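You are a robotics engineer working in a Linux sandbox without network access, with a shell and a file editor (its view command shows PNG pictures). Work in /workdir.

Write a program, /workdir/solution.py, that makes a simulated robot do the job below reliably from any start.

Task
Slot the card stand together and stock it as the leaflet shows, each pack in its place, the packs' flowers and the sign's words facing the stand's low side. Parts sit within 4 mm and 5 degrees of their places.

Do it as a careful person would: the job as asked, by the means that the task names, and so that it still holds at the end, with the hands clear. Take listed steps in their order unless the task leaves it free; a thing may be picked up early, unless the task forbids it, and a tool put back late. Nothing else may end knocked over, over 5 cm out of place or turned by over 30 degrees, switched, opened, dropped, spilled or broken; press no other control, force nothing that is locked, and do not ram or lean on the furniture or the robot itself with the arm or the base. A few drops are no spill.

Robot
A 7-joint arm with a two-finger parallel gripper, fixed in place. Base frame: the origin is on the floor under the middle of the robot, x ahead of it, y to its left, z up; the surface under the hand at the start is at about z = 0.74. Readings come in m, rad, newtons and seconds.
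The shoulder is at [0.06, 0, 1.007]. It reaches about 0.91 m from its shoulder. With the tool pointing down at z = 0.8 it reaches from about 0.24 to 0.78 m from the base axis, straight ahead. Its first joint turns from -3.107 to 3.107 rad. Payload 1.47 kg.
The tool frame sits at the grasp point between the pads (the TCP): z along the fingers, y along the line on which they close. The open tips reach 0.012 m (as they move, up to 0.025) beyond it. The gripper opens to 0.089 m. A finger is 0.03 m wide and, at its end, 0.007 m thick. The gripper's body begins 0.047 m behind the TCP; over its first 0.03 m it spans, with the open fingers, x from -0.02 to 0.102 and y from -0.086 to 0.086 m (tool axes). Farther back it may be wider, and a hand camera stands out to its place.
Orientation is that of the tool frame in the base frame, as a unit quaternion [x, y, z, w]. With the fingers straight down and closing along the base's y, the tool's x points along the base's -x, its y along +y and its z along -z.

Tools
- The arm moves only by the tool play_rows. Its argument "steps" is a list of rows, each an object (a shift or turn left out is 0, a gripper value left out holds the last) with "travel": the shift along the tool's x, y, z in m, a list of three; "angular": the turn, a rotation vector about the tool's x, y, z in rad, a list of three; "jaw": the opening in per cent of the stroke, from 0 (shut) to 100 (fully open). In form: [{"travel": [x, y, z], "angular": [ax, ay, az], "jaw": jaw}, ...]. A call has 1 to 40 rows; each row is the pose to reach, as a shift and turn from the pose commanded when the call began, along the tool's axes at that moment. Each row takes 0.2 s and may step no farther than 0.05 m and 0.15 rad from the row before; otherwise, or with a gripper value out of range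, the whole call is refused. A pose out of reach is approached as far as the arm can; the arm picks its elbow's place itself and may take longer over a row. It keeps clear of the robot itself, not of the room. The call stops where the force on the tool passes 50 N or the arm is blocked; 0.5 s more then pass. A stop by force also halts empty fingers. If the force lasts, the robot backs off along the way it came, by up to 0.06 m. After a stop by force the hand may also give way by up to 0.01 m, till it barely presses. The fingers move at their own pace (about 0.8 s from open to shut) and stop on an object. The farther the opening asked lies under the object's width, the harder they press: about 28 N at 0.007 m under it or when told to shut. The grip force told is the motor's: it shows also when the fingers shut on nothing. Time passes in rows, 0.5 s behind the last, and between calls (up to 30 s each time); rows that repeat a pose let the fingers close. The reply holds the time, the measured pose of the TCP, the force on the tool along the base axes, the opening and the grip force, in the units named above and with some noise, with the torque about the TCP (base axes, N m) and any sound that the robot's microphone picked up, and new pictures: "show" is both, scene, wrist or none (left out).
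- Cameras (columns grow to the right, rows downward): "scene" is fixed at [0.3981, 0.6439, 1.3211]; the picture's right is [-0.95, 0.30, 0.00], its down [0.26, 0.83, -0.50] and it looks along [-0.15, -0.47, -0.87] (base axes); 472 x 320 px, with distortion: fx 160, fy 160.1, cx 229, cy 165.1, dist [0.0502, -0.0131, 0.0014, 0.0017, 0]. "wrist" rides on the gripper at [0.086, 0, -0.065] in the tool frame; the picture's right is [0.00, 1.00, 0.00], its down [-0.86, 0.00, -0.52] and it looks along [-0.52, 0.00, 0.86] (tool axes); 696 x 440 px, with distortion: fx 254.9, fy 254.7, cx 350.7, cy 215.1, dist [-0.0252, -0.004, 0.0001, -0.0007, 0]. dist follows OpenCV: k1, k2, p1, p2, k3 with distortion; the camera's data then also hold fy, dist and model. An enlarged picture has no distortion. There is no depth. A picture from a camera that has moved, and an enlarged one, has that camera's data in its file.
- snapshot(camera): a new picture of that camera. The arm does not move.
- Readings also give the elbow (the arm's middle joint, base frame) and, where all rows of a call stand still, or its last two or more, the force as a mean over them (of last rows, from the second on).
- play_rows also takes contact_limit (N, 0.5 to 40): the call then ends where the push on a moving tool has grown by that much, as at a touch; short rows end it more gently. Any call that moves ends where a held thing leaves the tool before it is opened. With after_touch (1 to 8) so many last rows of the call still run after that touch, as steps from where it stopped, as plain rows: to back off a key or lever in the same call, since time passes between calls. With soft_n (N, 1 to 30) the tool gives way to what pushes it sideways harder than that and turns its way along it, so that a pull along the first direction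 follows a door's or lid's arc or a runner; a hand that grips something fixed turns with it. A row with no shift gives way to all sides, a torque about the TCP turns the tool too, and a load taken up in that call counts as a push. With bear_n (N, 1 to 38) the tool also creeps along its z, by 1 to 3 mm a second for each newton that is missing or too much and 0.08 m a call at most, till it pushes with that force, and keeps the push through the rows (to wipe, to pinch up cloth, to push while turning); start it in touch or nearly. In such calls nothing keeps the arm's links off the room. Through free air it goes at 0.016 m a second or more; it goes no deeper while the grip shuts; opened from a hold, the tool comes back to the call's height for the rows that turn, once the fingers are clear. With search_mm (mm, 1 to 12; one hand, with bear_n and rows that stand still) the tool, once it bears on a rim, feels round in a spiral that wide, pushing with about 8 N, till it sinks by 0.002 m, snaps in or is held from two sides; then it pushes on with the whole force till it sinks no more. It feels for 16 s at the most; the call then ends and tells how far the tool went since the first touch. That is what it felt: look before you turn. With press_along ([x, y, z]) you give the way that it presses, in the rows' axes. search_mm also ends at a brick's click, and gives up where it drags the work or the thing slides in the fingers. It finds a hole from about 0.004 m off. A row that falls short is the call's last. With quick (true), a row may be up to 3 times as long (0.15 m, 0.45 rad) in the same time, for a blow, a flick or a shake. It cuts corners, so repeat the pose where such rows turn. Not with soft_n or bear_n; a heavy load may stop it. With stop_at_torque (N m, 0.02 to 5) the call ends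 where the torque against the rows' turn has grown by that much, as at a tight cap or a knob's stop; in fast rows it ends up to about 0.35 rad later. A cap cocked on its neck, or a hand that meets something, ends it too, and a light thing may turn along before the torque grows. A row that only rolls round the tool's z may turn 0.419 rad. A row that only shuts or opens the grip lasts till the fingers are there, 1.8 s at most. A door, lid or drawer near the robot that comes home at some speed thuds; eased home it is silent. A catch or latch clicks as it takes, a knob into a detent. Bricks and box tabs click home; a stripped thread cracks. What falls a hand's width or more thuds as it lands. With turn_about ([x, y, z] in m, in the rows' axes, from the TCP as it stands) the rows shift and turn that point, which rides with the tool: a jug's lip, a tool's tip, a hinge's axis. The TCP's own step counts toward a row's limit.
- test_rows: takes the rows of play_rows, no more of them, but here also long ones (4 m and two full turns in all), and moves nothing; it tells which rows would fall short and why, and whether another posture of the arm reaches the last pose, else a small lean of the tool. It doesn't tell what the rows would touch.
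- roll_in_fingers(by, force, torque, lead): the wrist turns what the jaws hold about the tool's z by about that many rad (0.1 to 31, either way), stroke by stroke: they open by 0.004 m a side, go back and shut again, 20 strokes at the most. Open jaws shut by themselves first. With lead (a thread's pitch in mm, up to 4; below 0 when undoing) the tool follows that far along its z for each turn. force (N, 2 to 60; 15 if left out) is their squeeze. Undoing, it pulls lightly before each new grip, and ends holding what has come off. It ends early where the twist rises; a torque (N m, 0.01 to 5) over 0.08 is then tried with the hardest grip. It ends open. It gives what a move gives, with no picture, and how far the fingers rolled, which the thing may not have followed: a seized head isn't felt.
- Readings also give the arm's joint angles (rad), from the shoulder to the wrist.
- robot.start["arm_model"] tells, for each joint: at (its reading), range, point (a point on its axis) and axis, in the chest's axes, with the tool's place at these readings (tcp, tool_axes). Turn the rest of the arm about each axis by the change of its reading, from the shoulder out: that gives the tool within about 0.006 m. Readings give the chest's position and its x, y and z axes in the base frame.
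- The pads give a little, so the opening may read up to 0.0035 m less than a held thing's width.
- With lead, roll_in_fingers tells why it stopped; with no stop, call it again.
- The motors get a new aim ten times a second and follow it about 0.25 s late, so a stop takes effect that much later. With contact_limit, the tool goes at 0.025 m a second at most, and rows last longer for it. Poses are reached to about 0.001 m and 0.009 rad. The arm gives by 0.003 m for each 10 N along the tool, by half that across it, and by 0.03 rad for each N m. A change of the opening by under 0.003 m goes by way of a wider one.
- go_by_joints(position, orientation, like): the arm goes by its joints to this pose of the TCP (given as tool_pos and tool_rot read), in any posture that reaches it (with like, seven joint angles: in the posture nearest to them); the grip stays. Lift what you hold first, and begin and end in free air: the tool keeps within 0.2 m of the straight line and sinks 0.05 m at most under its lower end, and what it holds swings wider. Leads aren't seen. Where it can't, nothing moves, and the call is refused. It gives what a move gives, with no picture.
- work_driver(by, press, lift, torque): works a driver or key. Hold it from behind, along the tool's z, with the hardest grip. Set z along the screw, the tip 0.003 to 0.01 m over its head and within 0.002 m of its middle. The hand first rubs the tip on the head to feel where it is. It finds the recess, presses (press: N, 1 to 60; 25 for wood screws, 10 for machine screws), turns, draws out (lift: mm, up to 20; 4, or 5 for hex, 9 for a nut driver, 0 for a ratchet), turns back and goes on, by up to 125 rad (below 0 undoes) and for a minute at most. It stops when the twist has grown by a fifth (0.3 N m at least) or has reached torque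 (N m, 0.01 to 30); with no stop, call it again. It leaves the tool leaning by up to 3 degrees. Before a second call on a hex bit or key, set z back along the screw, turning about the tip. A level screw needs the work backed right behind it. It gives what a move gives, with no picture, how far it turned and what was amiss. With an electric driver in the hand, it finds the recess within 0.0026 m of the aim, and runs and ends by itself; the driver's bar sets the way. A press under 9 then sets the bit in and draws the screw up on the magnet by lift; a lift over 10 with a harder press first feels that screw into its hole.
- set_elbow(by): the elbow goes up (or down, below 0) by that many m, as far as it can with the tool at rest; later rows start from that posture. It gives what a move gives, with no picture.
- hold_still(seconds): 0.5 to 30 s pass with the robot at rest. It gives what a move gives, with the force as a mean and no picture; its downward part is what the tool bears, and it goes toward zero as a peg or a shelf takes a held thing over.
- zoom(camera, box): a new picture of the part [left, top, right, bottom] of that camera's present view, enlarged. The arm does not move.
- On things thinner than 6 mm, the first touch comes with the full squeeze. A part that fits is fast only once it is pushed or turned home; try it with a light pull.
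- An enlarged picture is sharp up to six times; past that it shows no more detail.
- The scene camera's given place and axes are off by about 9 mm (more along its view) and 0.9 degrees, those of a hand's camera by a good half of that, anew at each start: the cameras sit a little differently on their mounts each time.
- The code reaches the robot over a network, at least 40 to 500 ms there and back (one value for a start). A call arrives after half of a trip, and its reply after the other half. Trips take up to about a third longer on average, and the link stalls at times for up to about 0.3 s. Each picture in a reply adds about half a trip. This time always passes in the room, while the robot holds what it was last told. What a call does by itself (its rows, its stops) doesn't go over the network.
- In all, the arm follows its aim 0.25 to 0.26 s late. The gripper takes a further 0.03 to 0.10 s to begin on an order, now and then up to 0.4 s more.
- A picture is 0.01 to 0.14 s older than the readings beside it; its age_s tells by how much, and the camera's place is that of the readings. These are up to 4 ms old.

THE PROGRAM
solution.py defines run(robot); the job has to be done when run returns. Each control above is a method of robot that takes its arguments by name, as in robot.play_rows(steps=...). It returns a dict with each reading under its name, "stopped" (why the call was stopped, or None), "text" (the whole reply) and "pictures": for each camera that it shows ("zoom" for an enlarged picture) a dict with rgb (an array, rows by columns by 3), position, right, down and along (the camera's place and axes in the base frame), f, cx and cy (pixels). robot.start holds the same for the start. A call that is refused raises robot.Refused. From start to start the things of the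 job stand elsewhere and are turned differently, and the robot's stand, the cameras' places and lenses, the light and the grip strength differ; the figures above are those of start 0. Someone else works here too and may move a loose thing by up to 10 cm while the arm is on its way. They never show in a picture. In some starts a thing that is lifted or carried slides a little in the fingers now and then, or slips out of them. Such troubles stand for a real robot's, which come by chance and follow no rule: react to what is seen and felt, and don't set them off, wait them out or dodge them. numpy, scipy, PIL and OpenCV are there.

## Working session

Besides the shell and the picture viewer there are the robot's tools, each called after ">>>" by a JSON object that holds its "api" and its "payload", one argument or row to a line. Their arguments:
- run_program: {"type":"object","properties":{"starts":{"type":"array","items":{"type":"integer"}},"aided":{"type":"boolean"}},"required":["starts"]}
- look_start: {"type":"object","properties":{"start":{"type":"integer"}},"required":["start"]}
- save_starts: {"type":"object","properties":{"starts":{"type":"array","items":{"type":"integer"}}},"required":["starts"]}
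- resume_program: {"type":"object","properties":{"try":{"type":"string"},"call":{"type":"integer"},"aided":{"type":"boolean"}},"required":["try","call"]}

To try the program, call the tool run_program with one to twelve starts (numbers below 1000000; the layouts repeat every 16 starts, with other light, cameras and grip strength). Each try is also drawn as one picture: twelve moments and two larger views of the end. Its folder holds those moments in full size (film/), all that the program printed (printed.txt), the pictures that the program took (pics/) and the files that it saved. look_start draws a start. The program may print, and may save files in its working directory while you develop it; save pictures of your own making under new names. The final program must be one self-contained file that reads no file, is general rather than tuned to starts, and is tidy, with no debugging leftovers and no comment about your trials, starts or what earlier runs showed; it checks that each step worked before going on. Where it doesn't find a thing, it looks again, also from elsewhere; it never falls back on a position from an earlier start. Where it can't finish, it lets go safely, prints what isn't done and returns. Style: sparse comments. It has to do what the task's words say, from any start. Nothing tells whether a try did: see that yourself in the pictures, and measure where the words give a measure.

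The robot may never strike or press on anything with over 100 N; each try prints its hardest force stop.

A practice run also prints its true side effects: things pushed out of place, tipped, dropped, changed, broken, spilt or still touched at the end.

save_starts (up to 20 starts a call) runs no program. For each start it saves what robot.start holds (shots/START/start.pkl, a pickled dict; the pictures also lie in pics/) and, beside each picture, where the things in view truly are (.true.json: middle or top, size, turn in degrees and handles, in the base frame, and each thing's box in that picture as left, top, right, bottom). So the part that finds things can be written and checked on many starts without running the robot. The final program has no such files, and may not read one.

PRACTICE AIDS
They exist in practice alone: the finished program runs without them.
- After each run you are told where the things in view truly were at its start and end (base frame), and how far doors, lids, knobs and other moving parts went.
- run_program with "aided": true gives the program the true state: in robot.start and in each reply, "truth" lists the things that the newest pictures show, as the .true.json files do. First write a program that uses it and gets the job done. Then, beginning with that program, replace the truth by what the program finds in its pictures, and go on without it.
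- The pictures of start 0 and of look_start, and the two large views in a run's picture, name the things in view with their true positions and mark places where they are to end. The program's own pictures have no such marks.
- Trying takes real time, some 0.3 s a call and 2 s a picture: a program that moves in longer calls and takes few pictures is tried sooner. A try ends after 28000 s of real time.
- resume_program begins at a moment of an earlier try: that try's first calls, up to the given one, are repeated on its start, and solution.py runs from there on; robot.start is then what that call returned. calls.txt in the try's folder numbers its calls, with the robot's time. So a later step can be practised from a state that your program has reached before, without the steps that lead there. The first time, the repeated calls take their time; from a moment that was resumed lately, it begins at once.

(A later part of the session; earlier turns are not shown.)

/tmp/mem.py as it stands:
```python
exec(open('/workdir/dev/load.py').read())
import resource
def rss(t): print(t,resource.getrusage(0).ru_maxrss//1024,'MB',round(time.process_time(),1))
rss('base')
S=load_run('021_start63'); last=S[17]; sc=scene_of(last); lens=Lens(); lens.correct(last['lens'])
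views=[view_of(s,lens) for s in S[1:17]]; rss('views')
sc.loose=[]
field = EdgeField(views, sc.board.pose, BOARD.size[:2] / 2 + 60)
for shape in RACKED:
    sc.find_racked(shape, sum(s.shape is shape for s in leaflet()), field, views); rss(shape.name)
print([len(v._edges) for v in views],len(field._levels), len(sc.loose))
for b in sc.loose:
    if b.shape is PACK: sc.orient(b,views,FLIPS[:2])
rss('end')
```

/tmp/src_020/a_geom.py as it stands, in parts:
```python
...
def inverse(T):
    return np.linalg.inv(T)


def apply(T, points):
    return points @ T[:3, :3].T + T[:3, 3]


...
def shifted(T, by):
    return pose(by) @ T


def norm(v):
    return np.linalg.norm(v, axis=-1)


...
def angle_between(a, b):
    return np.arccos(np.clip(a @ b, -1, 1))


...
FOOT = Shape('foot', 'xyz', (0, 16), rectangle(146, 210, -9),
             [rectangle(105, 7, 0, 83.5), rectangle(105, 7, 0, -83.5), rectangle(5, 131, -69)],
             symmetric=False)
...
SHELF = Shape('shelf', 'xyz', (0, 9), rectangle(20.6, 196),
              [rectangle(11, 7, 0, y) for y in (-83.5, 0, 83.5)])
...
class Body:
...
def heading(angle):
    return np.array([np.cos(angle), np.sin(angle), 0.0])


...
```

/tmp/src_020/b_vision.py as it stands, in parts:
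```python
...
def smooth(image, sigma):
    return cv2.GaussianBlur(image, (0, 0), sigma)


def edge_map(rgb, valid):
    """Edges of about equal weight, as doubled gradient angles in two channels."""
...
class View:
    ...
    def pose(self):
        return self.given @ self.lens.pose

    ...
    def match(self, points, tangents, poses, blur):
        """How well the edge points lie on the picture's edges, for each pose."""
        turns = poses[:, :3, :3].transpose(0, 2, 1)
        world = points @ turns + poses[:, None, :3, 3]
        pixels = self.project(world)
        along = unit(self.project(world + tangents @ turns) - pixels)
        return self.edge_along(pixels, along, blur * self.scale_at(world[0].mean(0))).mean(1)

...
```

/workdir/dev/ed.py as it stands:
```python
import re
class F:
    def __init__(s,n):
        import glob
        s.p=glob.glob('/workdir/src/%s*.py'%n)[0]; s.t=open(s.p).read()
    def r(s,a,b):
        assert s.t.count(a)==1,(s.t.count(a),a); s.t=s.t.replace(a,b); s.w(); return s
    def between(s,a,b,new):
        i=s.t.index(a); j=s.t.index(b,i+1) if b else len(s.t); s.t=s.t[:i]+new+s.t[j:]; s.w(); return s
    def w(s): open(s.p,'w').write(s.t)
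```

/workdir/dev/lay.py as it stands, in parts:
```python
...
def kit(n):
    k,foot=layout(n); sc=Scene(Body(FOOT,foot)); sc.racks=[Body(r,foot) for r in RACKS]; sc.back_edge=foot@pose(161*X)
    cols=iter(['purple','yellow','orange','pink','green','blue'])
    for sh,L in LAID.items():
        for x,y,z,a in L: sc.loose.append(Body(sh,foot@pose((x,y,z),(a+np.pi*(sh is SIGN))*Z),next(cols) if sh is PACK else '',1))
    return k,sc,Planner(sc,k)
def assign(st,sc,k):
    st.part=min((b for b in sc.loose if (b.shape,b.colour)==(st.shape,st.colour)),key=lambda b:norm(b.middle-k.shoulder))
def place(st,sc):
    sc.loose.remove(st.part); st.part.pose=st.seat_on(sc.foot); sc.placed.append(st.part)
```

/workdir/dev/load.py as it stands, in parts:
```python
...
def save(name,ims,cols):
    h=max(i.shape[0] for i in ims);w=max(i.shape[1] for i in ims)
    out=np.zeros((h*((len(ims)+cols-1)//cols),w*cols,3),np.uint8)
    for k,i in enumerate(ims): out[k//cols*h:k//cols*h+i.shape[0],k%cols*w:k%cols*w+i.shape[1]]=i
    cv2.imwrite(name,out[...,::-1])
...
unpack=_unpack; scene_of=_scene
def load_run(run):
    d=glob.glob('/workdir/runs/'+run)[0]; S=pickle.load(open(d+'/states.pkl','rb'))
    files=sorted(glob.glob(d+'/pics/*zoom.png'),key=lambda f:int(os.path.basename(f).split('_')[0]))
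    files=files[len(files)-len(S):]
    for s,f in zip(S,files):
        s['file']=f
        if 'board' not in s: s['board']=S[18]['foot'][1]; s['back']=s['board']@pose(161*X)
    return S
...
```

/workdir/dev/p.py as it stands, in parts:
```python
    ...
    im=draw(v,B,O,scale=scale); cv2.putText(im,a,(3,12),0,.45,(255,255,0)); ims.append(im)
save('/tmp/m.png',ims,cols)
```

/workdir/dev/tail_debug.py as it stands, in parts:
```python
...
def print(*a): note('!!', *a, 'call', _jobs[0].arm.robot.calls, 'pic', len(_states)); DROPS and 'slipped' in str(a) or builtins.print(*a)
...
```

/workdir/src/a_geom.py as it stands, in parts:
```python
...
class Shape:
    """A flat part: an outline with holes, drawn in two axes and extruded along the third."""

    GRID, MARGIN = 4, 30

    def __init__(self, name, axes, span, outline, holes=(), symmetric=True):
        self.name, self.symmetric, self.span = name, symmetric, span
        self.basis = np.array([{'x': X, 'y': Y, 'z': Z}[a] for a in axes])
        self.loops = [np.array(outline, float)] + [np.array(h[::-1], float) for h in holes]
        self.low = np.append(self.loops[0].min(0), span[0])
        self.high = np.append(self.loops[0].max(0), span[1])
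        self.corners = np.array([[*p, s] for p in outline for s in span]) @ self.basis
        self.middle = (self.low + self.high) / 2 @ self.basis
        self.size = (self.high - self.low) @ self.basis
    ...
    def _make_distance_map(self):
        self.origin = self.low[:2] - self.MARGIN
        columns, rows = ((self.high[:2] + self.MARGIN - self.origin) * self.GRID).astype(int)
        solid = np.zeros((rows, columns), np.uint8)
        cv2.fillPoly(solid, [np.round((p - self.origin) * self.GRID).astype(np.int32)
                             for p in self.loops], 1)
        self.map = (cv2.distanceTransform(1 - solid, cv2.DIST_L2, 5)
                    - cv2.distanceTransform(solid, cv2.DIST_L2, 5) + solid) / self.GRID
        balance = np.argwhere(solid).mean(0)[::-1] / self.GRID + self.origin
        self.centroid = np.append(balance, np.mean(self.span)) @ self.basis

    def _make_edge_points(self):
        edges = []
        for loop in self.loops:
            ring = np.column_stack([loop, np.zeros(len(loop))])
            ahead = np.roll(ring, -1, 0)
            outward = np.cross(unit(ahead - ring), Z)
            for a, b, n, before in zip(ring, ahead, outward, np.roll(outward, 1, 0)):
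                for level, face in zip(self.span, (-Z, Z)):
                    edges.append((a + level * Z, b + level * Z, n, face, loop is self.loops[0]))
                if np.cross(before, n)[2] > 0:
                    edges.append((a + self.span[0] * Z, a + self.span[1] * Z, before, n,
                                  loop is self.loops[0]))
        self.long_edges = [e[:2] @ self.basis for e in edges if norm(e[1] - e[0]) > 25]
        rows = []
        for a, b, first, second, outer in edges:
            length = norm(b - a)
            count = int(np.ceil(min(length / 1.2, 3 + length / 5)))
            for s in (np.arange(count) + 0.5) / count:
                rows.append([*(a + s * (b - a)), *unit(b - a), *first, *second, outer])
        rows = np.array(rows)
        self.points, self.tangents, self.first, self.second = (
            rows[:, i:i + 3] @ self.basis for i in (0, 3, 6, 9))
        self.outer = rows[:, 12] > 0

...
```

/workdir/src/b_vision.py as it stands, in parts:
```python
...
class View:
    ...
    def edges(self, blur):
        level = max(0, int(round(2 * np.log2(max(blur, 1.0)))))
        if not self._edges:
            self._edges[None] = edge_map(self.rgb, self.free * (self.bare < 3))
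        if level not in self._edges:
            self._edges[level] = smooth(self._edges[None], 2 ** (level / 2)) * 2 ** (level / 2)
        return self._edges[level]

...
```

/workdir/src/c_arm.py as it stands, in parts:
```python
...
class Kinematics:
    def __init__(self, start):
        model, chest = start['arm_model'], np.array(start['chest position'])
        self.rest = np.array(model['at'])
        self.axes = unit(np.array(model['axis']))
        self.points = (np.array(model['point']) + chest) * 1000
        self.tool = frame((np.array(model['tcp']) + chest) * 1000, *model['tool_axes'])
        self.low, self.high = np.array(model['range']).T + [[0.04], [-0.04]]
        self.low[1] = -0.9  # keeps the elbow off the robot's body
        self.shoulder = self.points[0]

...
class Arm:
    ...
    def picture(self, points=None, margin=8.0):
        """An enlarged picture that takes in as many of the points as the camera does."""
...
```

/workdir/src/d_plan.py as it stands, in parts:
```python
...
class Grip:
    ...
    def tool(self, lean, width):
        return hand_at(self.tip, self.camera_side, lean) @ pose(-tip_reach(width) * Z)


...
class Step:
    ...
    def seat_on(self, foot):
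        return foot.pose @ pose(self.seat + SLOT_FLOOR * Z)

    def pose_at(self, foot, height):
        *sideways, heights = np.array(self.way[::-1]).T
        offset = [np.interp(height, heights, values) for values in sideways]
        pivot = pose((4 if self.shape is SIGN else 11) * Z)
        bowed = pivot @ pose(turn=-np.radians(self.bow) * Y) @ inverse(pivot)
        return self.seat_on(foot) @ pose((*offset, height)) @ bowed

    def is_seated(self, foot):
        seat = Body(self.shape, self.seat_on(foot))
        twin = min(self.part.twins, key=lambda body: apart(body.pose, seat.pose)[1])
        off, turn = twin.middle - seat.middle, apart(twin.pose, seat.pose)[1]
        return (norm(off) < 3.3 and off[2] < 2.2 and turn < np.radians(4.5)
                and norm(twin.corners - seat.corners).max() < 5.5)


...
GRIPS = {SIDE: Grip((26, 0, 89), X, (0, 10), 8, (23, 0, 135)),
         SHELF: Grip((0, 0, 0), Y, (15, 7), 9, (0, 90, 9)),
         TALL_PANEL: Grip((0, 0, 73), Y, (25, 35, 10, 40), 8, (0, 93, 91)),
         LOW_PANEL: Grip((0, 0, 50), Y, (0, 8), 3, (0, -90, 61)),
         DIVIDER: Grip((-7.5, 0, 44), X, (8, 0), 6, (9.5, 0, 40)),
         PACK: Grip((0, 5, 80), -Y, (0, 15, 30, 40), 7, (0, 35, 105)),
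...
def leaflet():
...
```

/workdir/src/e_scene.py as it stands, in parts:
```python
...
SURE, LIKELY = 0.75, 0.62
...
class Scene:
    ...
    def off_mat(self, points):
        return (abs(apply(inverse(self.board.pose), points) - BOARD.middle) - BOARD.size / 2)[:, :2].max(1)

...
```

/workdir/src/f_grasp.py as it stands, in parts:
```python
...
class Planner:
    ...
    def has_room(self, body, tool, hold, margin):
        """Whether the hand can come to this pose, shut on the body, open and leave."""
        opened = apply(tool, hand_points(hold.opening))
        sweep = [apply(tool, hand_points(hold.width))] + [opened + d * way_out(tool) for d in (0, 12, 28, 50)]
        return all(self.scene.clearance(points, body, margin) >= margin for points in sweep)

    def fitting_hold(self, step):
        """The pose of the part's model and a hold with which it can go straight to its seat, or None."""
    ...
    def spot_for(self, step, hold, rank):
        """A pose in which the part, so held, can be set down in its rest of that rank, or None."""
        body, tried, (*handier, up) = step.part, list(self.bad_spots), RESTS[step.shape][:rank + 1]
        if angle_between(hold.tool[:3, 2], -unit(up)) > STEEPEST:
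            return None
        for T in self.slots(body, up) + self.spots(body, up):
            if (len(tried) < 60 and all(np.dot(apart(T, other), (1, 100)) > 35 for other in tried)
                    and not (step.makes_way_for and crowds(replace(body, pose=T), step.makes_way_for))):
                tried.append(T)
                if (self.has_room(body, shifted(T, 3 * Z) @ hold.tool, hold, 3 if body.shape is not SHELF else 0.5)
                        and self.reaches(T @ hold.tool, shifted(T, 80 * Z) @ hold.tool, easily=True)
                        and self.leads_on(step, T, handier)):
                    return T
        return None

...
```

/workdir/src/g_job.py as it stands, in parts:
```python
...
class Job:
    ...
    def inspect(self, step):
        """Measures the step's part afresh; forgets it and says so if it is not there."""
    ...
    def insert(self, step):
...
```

```bash
cd /workdir && python3 - <<'E'
import sys; sys.path.insert(0,'dev')
from ed import F
a=F('a')
a.r("    GRID, MARGIN = 4, 30\n\n","    MARGIN = 30\n\n")
a.between("        self.origin = self.low[:2] - self.MARGIN","    def _make_edge_points",'''        self.origin, self.grid = self.low[:2] - self.MARGIN, 4 if self.radius < 300 else 2
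        columns, rows = ((self.high[:2] + self.MARGIN - self.origin) * self.grid).astype(int)
        solid = np.zeros((rows, columns), np.uint8)
        cv2.fillPoly(solid, [np.round((p - self.origin) * self.grid).astype(np.int32)
                             for p in self.loops], 1)
        self.map = (cv2.distanceTransform(1 - solid, cv2.DIST_L2, 5)
                    - cv2.distanceTransform(solid, cv2.DIST_L2, 5) + solid) / self.grid
        moments = cv2.moments(solid)
        balance = np.array([moments['m10'], moments['m01']]) / moments['m00'] / self.grid + self.origin
        self.centroid = np.append(balance, np.mean(self.span)) @ self.basis

''')
a.r("self.origin) * self.GRID)","self.origin) * self.grid)")
b=F('b')
b.r('''            self._edges[None] = edge_map(self.rgb, self.free * (self.bare < 3))
        if level not in self._edges:
            self._edges[level] = smooth(self._edges[None], 2 ** (level / 2)) * 2 ** (level / 2)
''','''            self._edges[None] = edge_map(self.rgb, self.free * (self.bare < 3)).astype(np.float16)
        if level not in self._edges:
            sigma = 2 ** (level / 2)
            self._edges[level] = (smooth(self._edges[None].astype(np.float32), sigma) * sigma).astype(np.float16)
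''')
f=F('f')
f.r("self.has_room(body, shifted(T, 3 * Z) @ hold.tool, hold, 3 if body.shape is not SHELF else 0.5)","self.has_room(body, shifted(T, (8 if body.shape is SHELF else 3) * Z) @ hold.tool, hold, 3)")
E
sed -i "s/def rss(t): .*/def rss(t): print(t,[l.split()[1] for l in open('\/proc\/self\/status') if l[:5] in ('VmHWM','VmRSS')],round(time.process_time(),1))/" /tmp/mem.py; python3 /tmp/mem.py; grep -n "GRID" src/*.py dev/*.py | head
```

```text
base ['140948', '138116'] 0.7
views ['205652', '205652'] 0.9
pack ['263592', '246044'] 4.4
tall panel ['291464', '274868'] 7.0
side ['321552', '294976'] 11.8
shelf ['321552', '298380'] 15.2
low panel ['332264', '298832'] 17.0
sign ['333636', '300228'] 18.7
divider ['333636', '300228'] 20.5
[2, 3, 2, 3, 3, 2, 2, 2, 2, 2, 2, 2, 2, 2, 2, 3] 20 19
orient pack [1.256, 0.877]
orient pack [1.282, 0.903]
orient pack [1.204, 1.039]
orient pack [1.206, 1.044]
orient pack [1.184, 1.09]
orient pack [1.182, 1.049]
end ['333636', '300612'] 21.3
```

```bash
cd /workdir && python3 - <<'E'
import sys; sys.path.insert(0,'dev')
from ed import F
b=F('b')
b.r("soft = smooth(rgb, 0.8)","soft = smooth(rgb, 0.8)")
b.r("    return cv2.GaussianBlur(image, (0, 0), sigma)","    return cv2.GaussianBlur(image.astype(np.float32, copy=False), (0, 0), sigma)")
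b.r("smooth(self._edges[None].astype(np.float32), sigma)","smooth(self._edges[None], sigma)")
b.r("self.rgb = picture['rgb'].astype(np.float32)","self.rgb = np.ascontiguousarray(picture['rgb'], np.uint8)")
b.r("view.rgb[..., channel].astype(np.uint8)","view.rgb[..., channel].copy()")
b.r("np.log(rgb + 8)","np.log(rgb + 8.0)")
g=F('g')
g.r('''                if body.support < 0.5 or not (step.is_seated(scene.foot) or norm(body.corners - seated).max() < 3.5):
''','''                moved = norm(body.corners - seated).max() > 3.5 and not step.is_seated(scene.foot)
                if body.support < 0.45 or (moved and body.support > 0.8):
''')
g.r('''                    if self.inspect(step) and step.part.colour == step.colour:
                        return
''','''                    lenient = step.misses > 5 and scene.off_mat(step.part.corners).min() < 0
                    if self.inspect(step, LIKELY if lenient else SURE) and step.part.colour == step.colour:
                        return
''')
g.r("    def inspect(self, step):","    def inspect(self, step, enough=LIKELY):")
g.r("(0.55 if step.is_seated(scene.foot) else LIKELY)","(0.55 if step.is_seated(scene.foot) else enough)")
E
grep -n "\.rgb\|rgb" src/*.py | grep -v "^src/b_vision.py.*def " | cut -c1-170; python3 /tmp/mem.py | tail -9
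cat > dev/plan_test.py <<'E'
exec(open('/workdir/dev/lay.py').read())
rnd=np.random.default_rng(0)
for n in map(int,sys.argv[1:]):
    k,sc,pl=kit(n); out=[]; t=time.time()
    for st in leaflet():
        assign(st,sc,k); r=pl.fitting_hold(st)
        out.append('NONE' if r is None else '%d%s/%d'%(round(np.degrees(angle_between(r[1].tool[:3,2],-Z))),'m'*(r[1].grip is not GRIPS[st.shape]),r[1].opening-r[1].width+.1))
        if r:
            st.part.pose=st.pose_at(sc.foot,60); r[1].tool=r[1].tool@pose(1.6*Z); sc.loose.remove(st.part)
            T=pl.spot_for(st,r[1],0); out[-1]+='NOSPOT' if T is None else '(%d,%d)'%tuple((inverse(sc.foot.pose)@T)[:2,3].round()); sc.loose.append(st.part)
        place(st,sc)
    print(n,*out,round(time.time()-t,1))
E
python3 dev/plan_test.py 0 3 4 5 & python3 dev/plan_test.py 6 10 11 12; wait
```

```text
src/b_vision.py:14:    soft = smooth(rgb, 0.8)
src/b_vision.py:34:        self.rgb = np.ascontiguousarray(picture['rgb'], np.uint8)
src/b_vision.py:40:        self.size = np.array(self.rgb.shape[1::-1])
src/b_vision.py:59:        free = np.zeros(self.rgb.shape[:2], np.uint8)
src/b_vision.py:94:            self._edges[None] = edge_map(self.rgb, self.free * (self.bare < 3)).astype(np.float16)
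src/b_vision.py:119:            bare = self.free * (abs(tint_of(smooth(self.rgb, 1.0)) - tint) < 0.15) * (self.rgb.max(2) < 240)
src/b_vision.py:136:            profile = profile + cv2.remap(self.rgb, at.astype(np.float32), None, cv2.INTER_CUBIC,
src/b_vision.py:305:            rgb = cv2.warpPerspective(view.rgb, warp @ [[1, 0, 2 * x], [0, 1, 2 * y], [0, 0, 1]],
src/b_vision.py:309:            e = (smooth(edge_map(rgb, valid), 1.0) * valid[..., None])[::2, ::2]
src/b_vision.py:351:        segments = [detector.detect(view.rgb[..., channel].copy())[0] for channel in (0, 2)]
src/b_vision.py:425:    colours = view.rgb[view.cell(view.project(world[seen]))]
src/b_vision.py:431:    return np.log(rgb + 8.0) @ np.exp(2j * np.pi / 3 * np.arange(3))
src/c_arm.py:102:        size = np.array(self.camera['rgb'].shape[1::-1])
divider ['286764', '253916'] 17.1
[2, 3, 2, 3, 3, 2, 2, 2, 2, 2, 2, 2, 2, 2, 2, 3] 20 19
orient pack [1.255, 0.876]
orient pack [1.28, 0.901]
orient pack [1.205, 1.04]
orient pack [1.207, 1.044]
orient pack [1.182, 1.088]
orient pack [1.185, 1.052]
end ['286764', '254320'] 17.8
0 0/14(3,140) 0/14(101,-42) 15/14(101,0) 15/14(101,0) 15/14(101,0) 25/14(50,280) 25/14(50,280) 25/14(50,280) 0/14(13,280) 8/14(-25,154) 8/14(-39,154) 8/14(-11,154) 0/14(-25,154) 0/14(-53,-182) 0/14(3,154) 15/14(-53,-182) 0/14(59,154) 0/14(-53,-182) 40/14(101,42) 1.4
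3 0/14(3,140) 0/14(101,-42) 15/14(101,0) 15/14(101,0) 15/14(101,0) 25/14(50,280) 25/14(50,280) 25/14(50,280) 0/14(13,280) 8/14(-25,154) 8/14(-39,154) 8/14(-11,154) 0/14(-25,154) 0/14(-53,-182) 0/14(3,154) 15/14(-53,-182) 0/14(59,154) 0/14(-53,-182) 40/14(124,280) 1.3
4 0/14(3,140) 0/14(101,-42) 15/14(101,0) 15/14(101,0) 15/14(101,0) 25/14(50,280) 25/14(50,280) 25/14(50,280) 0/14(13,280) 8/14(-25,154) 8/14(-39,154) 8/14(-11,154) 15/14(-25,154) 0/14(-53,-182) 0/14(3,154) 30/14(101,84) 0/14(59,154) 0/14(-53,-182) 40m/14(13,280) 1.6
5 0/14(3,140) 0/14(101,-42) 15/14(101,0) 15/14(101,0) 15/14(101,0) 25/14(50,280) 25/14(50,280) 25/14(50,280) 0/14(13,280) 8/14(-25,154) 8/14(-39,154) 8/14(-11,154) 0/14(-25,154) 0/14(-53,-182) 0/14(3,154) 15/14(-53,-182) 0/14(59,154) 0/14(-53,-182) 40m/14(13,280) 1.4
6 0/14(3,140) 0/14(101,-42) 15/14(101,0) 15/14(101,0) 15/14(101,0) 25/14(50,280) 25/14(50,280) 40/14(50,280) 0/14(13,280) 8/14(-25,154) 8/14(-39,154) 8/14(-11,154) 15/14(-25,154) 30/14(-53,-182) 0/14(3,154) 40/14(73,154) 0/14(59,154) 0/14(-53,-182) 40/14(-109,0) 2.3
10 0/14(3,140) 0/14(101,-42) 15/14(101,0) 15/14(101,0) 15/14(101,0) 25/14(50,280) 25/14(50,280) 25/14(50,280) 0/14(13,280) 8/14(-25,154) 8/14(-39,-154) 8/14(-25,154) 0/14(-25,154) 0/14(-53,-182) 0/14(3,154) 0/14(-53,-182) 0/14(59,154) 0/14(-53,-182) 40m/14(124,280) 1.3
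11 0/14(3,140) 0/14(101,-42) 15/14(101,0) 15/14(101,0) 15/14(101,0) 25/14(50,280) 25/14(50,280) 25/14(50,280) 0/14(13,280) 8/14(-25,154) 8/14(-39,-154) 8/14(-25,154) 0/14(-25,154) 0/14(-53,-182) 0/14(3,154) 0/14(-53,-182) 0/14(59,154) 0/14(-53,-182) 40/14(13,280) 1.1
12 0/14(3,140) 0/14(101,-42) 15/14(101,0) 15/14(101,0) 15/14(101,0) 25/14(50,280) 25/14(50,280) 25/14(50,280) 0/14(13,280) 8/14(-25,154) 8/14(-39,154) 8/14(-25,154) 15/14(-25,154) 15/14(-53,-182) 15/14(3,154) 30/14(101,84) 0/14(59,154) 0/14(-53,-182) 40m/14(124,280) 1.7
```

```bash
cd /workdir && cat > dev/truth.py <<'E'
exec(open('/workdir/dev/load.py').read())
for d in sorted(glob.glob('/workdir/runs/'+sys.argv[1])):
    try: S=pickle.load(open(d+'/states.pkl','rb'))
    except Exception: continue
    seen={}
    for s in S[-7:]:
        for t in s['truth'] or (): seen[(t['name'],round(t['centre'][2]*100/3+.1),round(t['centre'][0]*10) if 'side' in t['name'] else 0)]=t
    f=[t for t in seen.values() if 'foot' in t['name']][0]; foot=Body(FOOT,pose(np.array(f['centre'])*1000,np.radians(f['yaw']+90)*Z)@pose(-FOOT.middle))
    out=[]
    for st in leaflet():
        m=Body(st.shape,st.seat_on(foot)).middle
        c=[t for t in seen.values() if st.shape.name.split()[-1] in t['name'] and st.colour in t['name']]
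        t=min(c,key=lambda t:norm(np.array(t['centre'])*1000-m),default=None)
        e=t and norm(np.array(t['centre'])*1000-m)
        out.append('-' if t is None or e>20 else '%.1f/%s'%(e,t.get('tilt',0)))
    print(d[-7:],*out)
E
python3 dev/truth.py '021*'; grep -h "orient sign" runs/021*/log.txt; grep -B8 -A8 "TRUE SLIP stand sign" runs/021_start48/log.txt | cut -c1-140
```

```text
orient sign [1.048, 0.922]
orient sign [1.563, 1.094, 1.168, 1.081]
orient sign [0.879, 0.753]
orient sign [1.073, 0.944, 1.029, 0.922]
orient sign [1.478, 1.012, 0.856, 0.94]
orient sign [0.913, 0.785]
orient sign [1.536, 1.067, 0.949, 1.017]
orient sign [0.944, 0.817]
orient sign [1.552, 1.083, 0.937, 1.003]
orient sign [0.978, 0.848]
orient sign [1.524, 1.055, 1.033, 1.021]
orient sign [0.869, 0.74]
orient sign [1.565, 0.972, 0.918, 0.857]
orient sign [1.478, 1.009, 0.878, 0.955]
orient sign [1.013, 0.887]
orient sign [1.572, 1.103, 1.094, 1.008]
orient sign [1.025, 0.896]
orient sign [1.029, 0.903]
orient sign [1.57, 1.101, 1.039, 1.064]
orient sign [1.051, 0.925]
orient sign [1.558, 1.089, 1.118, 1.038]
orient sign [1.053, 0.926]
orient sign [1.507, 1.038, 1.006, 0.978]Traceback (most recent call last):
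  File "/workdir/dev/truth.py", line 8, in <module>
    f=[t for t in seen.values() if 'foot' in t['name']][0]; foot=Body(FOOT,pose(np.array(f['centre'])*1000,np.radians(f['yaw']+90)*Z)@pose(-FOOT.middle))
      ~~~~~~~~~~~~~~~~~~~~~~~~~~~~~~~~~~~~~~~~~~~~~~~~~^^^
IndexError: list index out of range
```

View /workdir/runs/021_start53/film.png

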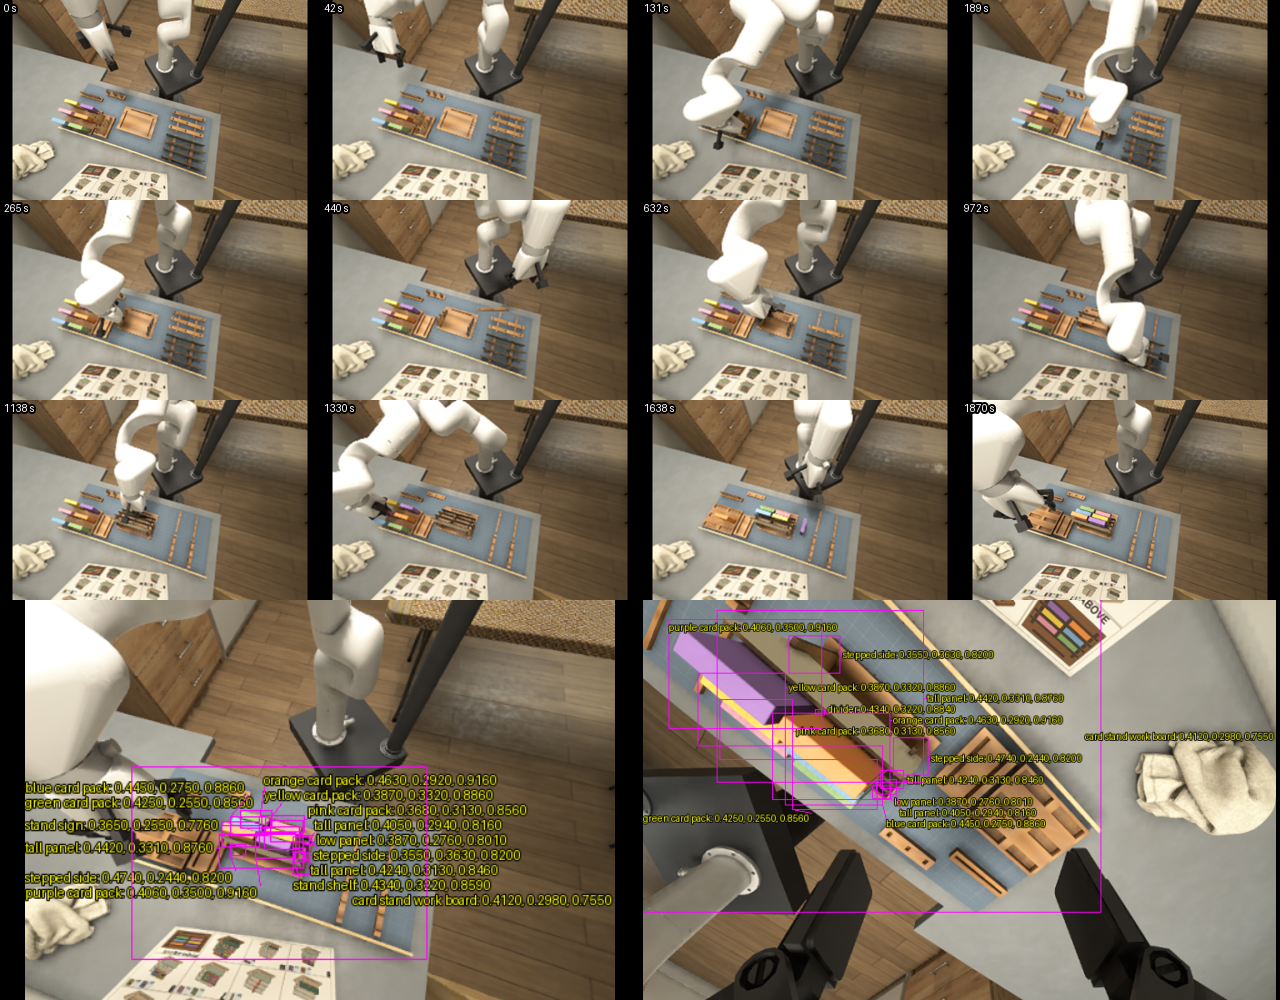

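```bash
cd /workdir && python3 - <<'E'
import re
t=open('dev/truth.py').read()
t=t.replace("""    f=[t for t in seen.values() if 'foot' in t['name']][0]; foot=Body(FOOT,pose(np.array(f['centre'])*1000,np.radians(f['yaw']+90)*Z)@pose(-FOOT.middle))
""","""    foot=unpack(S[-1]['foot']); foot.pose=shifted(foot.pose,-np.mean(S[-1]['biases'],0)[:3])
""")
open('dev/truth.py','w').write(t)
E
python3 dev/truth.py '021*'
cat > /tmp/lf.py <<'E'
exec(open('/workdir/dev/load.py').read())
ims=[]
for d in sorted(glob.glob('/workdir/runs/021*'))+['/workdir/runs/019_start1','/workdir/runs/019_start2']:
    try: S=load_run(os.path.basename(d))
    except Exception: continue
    L=[t for s in S for t in (s['truth'] or ()) if 'leaflet' in t['name']]
    if not L: print(d,'no leaflet'); continue
    t=L[0]; c=np.array(t['centre'])*1000; a=np.radians(t['yaw']); p=c+heading(a)*190-heading(a+np.pi/2)*60-75*Z
    best=None
    for s in S:
        j=json.load(open(s['file'][:-3]+'json')); q=p-np.array(j['position'])*1000; z=q@j['along']
        u=j['cx']+j['f']*(q@j['right'])/z; v=j['cy']+j['f']*(q@j['down'])/z
        m=min(u,696-u,v,440-v)
        if z>50 and (best is None or m>best[0]): best=(m,s,u,v)
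    im=cv2.imread(best[1]['file'])[...,::-1].copy(); im=cv2.resize(im,None,fx=.68,fy=.68,interpolation=cv2.INTER_AREA); cv2.putText(im,d[-7:],(3,14),0,.5,(255,0,0)); ims.append(im)
save('/tmp/m.png',ims,4)
E
python3 /tmp/lf.py
```

```text
start48 1.1/0 1.1/0 1.0/0 1.0/0 1.2/0 1.8/0 1.7/0 1.8/0 1.7/0 1.3/0 1.0/0 1.1/0 2.5/0 1.6/0 2.1/0 1.6/0 - - -
start52 1.0/0 0.9/0 0.9/0 0.9/0 0.8/0 1.5/0 1.5/0 1.5/0 1.7/0 0.9/0 0.9/0 0.8/0 1.0/0 2.4/0 2.1/0 1.9/0 - - -
start53 1.6/0 1.0/0 1.1/0 0.9/0 1.3/0 1.8/0 1.8/0 1.8/0 1.7/0 1.1/0 0.9/0 1.3/0 1.9/0 1.3/0 1.9/0 1.9/0 - - -
start54 1.6/0 1.0/0 1.0/0 0.8/0 1.4/0 1.4/0 1.9/0 1.5/0 1.2/0 1.0/0 0.8/0 1.4/0 2.1/0 3.5/0 2.2/0 1.6/0 - - -
start55 1.3/0 1.5/0 1.5/0 1.8/0 1.4/0 2.1/0 2.2/0 2.1/0 2.1/0 1.5/0 1.6/0 1.4/0 1.6/0 1.3/0 3.1/0 2.2/0 - - -
start57 1.4/0 1.4/0 1.0/0 1.2/0 1.1/0 2.0/0 1.8/0 1.6/0 1.7/0 1.0/0 1.2/0 1.8/0 1.3/0 0.9/0 1.7/0 1.1/0 - - -
start58 - 1.3/0 1.0/0 1.0/0 1.0/0 1.7/0 1.7/0 1.7/0 1.7/0 1.3/0 1.3/0 1.0/0 2.0/0 1.2/0 2.5/0 1.3/0 - - -
start59 - 0.9/0 1.4/0 - - - - - - - - - - - - - - - -
start60 0.9/0 0.9/0 1.2/0 0.9/0 1.2/0 1.6/0 1.5/0 1.6/0 1.5/0 1.2/0 0.9/0 0.9/0 2.2/0 1.3/0 1.9/0 1.1/0 - - -
start62 1.0/0 1.2/0 0.8/0 0.8/0 1.0/0 1.7/0 1.6/0 1.6/0 1.4/0 0.8/0 1.2/0 1.0/0 2.0/0 1.2/0 1.8/0 0.9/0 - - -
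start63 1.2/0 1.4/0 0.8/0 0.9/0 1.0/0 1.9/0 1.5/0 1.7/0 1.7/0 1.1/0 0.9/0 1.0/0 2.1/0 0.9/0 1.2/0 0.8/0 - - -
/workdir/runs/021_start48 no leaflet
/workdir/runs/021_start52 no leaflet
/workdir/runs/021_start53 no leaflet
/workdir/runs/021_start54 no leaflet
/workdir/runs/021_start55 no leaflet
/workdir/runs/021_start57 no leaflet
/workdir/runs/021_start58 no leaflet
/workdir/runs/021_start59 no leaflet
/workdir/runs/021_start60 no leaflet
/workdir/runs/021_start62 no leaflet
/workdir/runs/021_start63 no leaflet
/workdir/runs/019_start1 no leaflet
/workdir/runs/019_start2 no leafletTraceback (most recent call last):
  File "/tmp/lf.py", line 16, in <module>
    save('/tmp/m.png',ims,4)
    ~~~~^^^^^^^^^^^^^^^^^^^^
  File "<string>", line 15, in save
ValueError: max() iterable argument is empty
```

View /tmp/m.png

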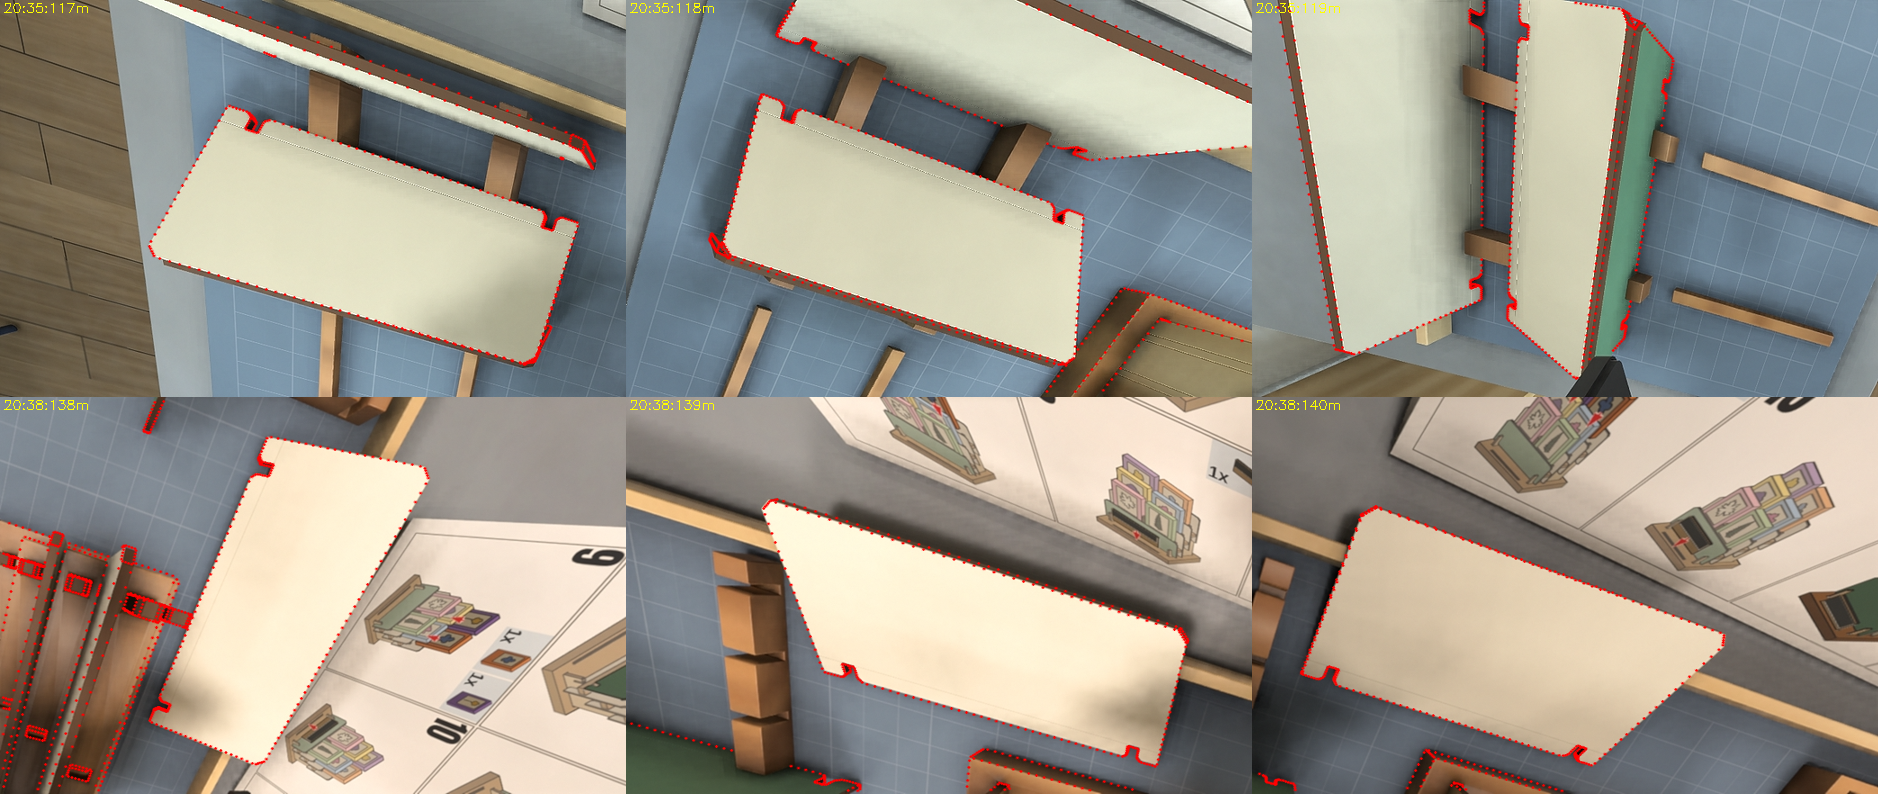

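```bash
cd /workdir && cat > /tmp/lf.py <<'E'
exec(open('/workdir/dev/load.py').read())
ims=[]
for d in sorted(glob.glob('/workdir/runs/021*'))+['/workdir/runs/019_start1']:
    try: S=load_run(os.path.basename(d))
    except Exception: continue
    p=apply(S[18]['board'],np.array([240,-150,60.]))
    best=None
    for s in S:
        j=json.load(open(s['file'][:-3]+'json')); q=p-np.array(j['position'])*1000; z=q@j['along']
        u=j['cx']+j['f']*(q@j['right'])/z; v=j['cy']+j['f']*(q@j['down'])/z
        m=min(u,696-u,v,440-v)*z/j['f']
        if z>50 and (best is None or m>best[0]): best=(m,s,u,v)
    im=cv2.imread(best[1]['file'])[...,::-1].copy(); im=cv2.resize(im,None,fx=.72,fy=.72,interpolation=cv2.INTER_AREA); cv2.putText(im,d[-7:],(3,14),0,.5,(255,0,0)); ims.append(im)
save('/tmp/m2.png',ims,4)
E
python3 /tmp/lf.py; ls runs | head -40 | tr '\n' ' '; ls dev *.png *.md 2>/dev/null | tr '\n' ' '
```

```text
002_start1 003_start0 004_start0 005_start0 006_start0 007_start10 007_start4 007_start6 008_start0 009_start0 010_start0 010_start10 010_start6 011_start0 011_start10 011_start3 011_start6 012_start0 012_start10 012_start3 012_start6 013_start10 013_start16 013_start17 013_start18 013_start19 013_start20 013_start21 013_start3 014_start0 015_start0 015_start16 015_start4 015_start6 016_start16 016_start6 017_start16 018_start16 019_start1 019_start10 dev: build.sh cal0.py clr.py ed.py gs.py lay.py lg.sh lib0.py links.py load.py meas.py mont.py p.py pairs.py pics.py plan_test.py rep.sh replay_survey.py slip.py sum.py t.py tail_debug.py tail_exp.py tail_stand.py tail_stat.py tail_survey.py truth.py watch_test.py 
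```

View /tmp/m2.png

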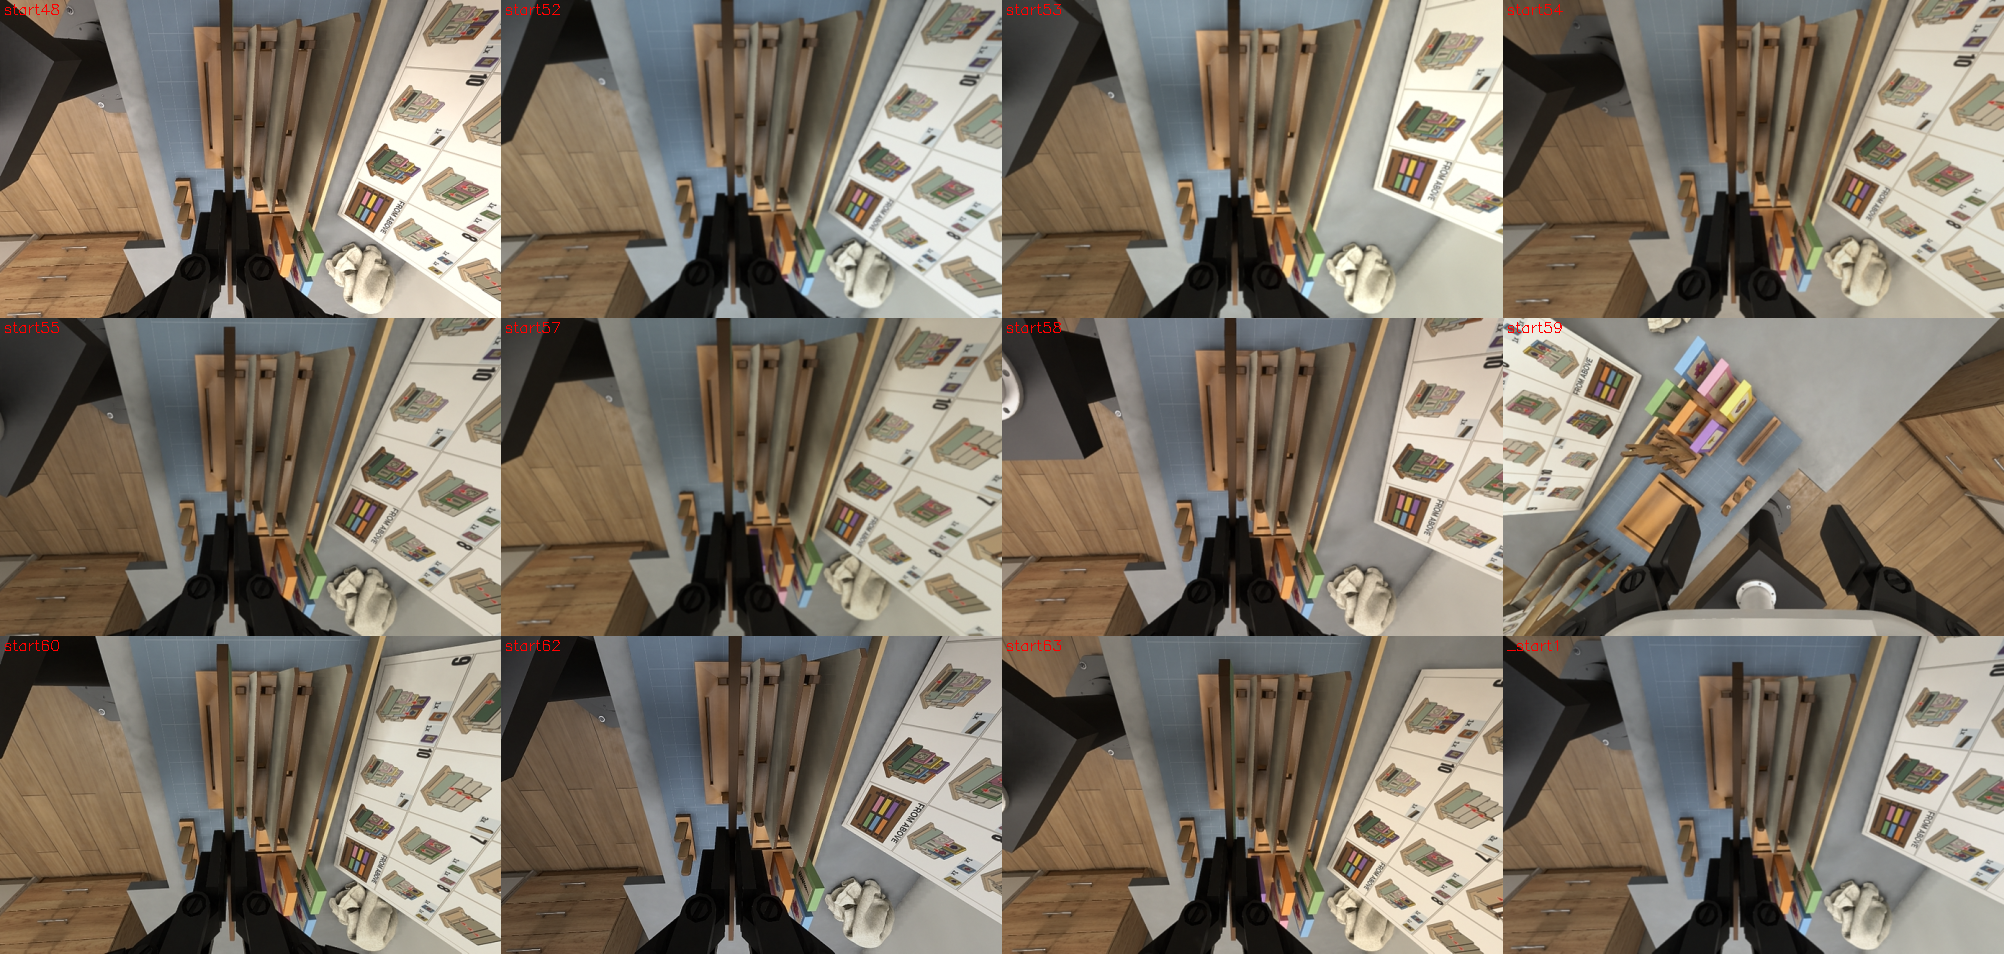

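```bash
cd /workdir && python3 - <<'E'
import re,glob
for f in sorted(glob.glob('runs/021*/log.txt')):
    L=open(f).read().split('\n'); cur=''
    for i,l in enumerate(L):
        if re.match(r'[a-z ]+ [\d.]+ call \d+$',l): cur=l
        m=re.match(r'  foot ([\d.]+) \[(.*?)\] \[(.*?)\]',l)
        if m and (max(abs(float(x)) for x in m[2].split())>1.6 or float(m[1])<.66): print(f[9:16],cur,'|',L[i-2][:50],'|',L[i-1][:50],'|',l[:70])
        if l.startswith('  stuck'): print(f[9:16],cur,l)
E
```

```text
start52 middle tall panel 352.4 call 180   stuck 31.6
start53 right side 221.5 call 100   stuck 12.5
start53 front tall panel 791.2 call 330   stuck 6.5
start53 front tall panel 791.2 call 330   stuck 6.4
start53 front tall panel 791.2 call 330   stuck 14.0
start53 front divider 1092.2 call 456   stuck 6.1
start53 middle divider 1140.8 call 476   stuck 7.8
start53 back divider 1262.6 call 531   stuck 7.5
start54 right side 125.9 call 66   stuck 14.1
start54 right side 125.9 call 66   stuck 12.1
start54 right side 125.9 call 66 |   stuck 12.1 |   down -0.0 -3 [-0.6, -1.5, 2.7] None |   foot 0.96 [-1.41  2.61 -0.02] [0.   0.   0.13]
start54 front divider 1111.4 call 465 |   gap 0.1 6 [-0.1, 0.3, 0.0] [ 1.2  -0.65 -1.11] [ | !! front divider: the fingers did not close on it  |   foot 0.0 [0. 0. 0.] [0. 0. 0.]
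start55 left side 82.7 call 47   stuck 7.0
start55 left side 82.7 call 47   stuck 2.9
start55 left side 82.7 call 47   stuck 1.2
start55 left side 82.7 call 47 |   stuck 1.2 |   down 1.3 -3 [-0.8, 0.1, 0.6] stop |   foot 0.56 [-3.85 -0.88 -0.09] [0.   0.   0.04]
start55 left side 82.7 call 47 |   foot 0.56 [-3.85 -0.88 -0.09] [0.   0.   0.04] |   seen 0.96 [-9.23 -0.33 -0.  ] [-0.14  0.05 -0.23 |   foot 0.47 [-4.2  -0.67  0.12] [0.   0.   0.08]
start55 left side 82.7 call 47 |   watch 5 1.0 |   held 0.85 [-0.3  -0.21  0.03] [-0.17  0.06  0.04 |   foot 0.65 [-3.92 -0.74  0.07] [0.   0.   0.03]
start55 left side 82.7 call 47 |   watch 5 1.0 |   held 0.85 [-0.17 -0.05  0.05] [-0.04  0.06  0.03 |   foot 0.98 [-5.32 -0.13 -0.07] [0.   0.   0.11]
start57 front tall panel 551.8 call 251   stuck 32.0
start57 front tall panel 551.8 call 251   stuck 31.9
start57 middle tall panel 614.1 call 279   stuck 31.8
start58 middle tall panel 340.7 call 179   stuck 32.9
start58 front divider 468.2 call 237   stuck 7.3
start58 sign 920.3 call 447   stuck 12.1
start60 right side 163.1 call 70 |   foot 0.97 [-0.12  0.13  0.05] [ 0.    0.   -0.01 |   down 0.5 -3 [-2.1, -1.1, 6.0] None |   foot 0.96 [-2.24  0.26 -0.1 ] [ 0.   0.  -0.4]
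start60 middle divider 763.7 call 331   stuck 8.9
start60 blue pack 1005.0 call 435   stuck 48.7
start62 right side 105.6 call 68   stuck 13.6
start62 sign 866.4 call 428   stuck 13.2
start63 low panel 423.2 call 214   stuck 32.1
start63 front divider 468.5 call 234   stuck 8.4
start63 sign 873.0 call 418   stuck 48.6
```

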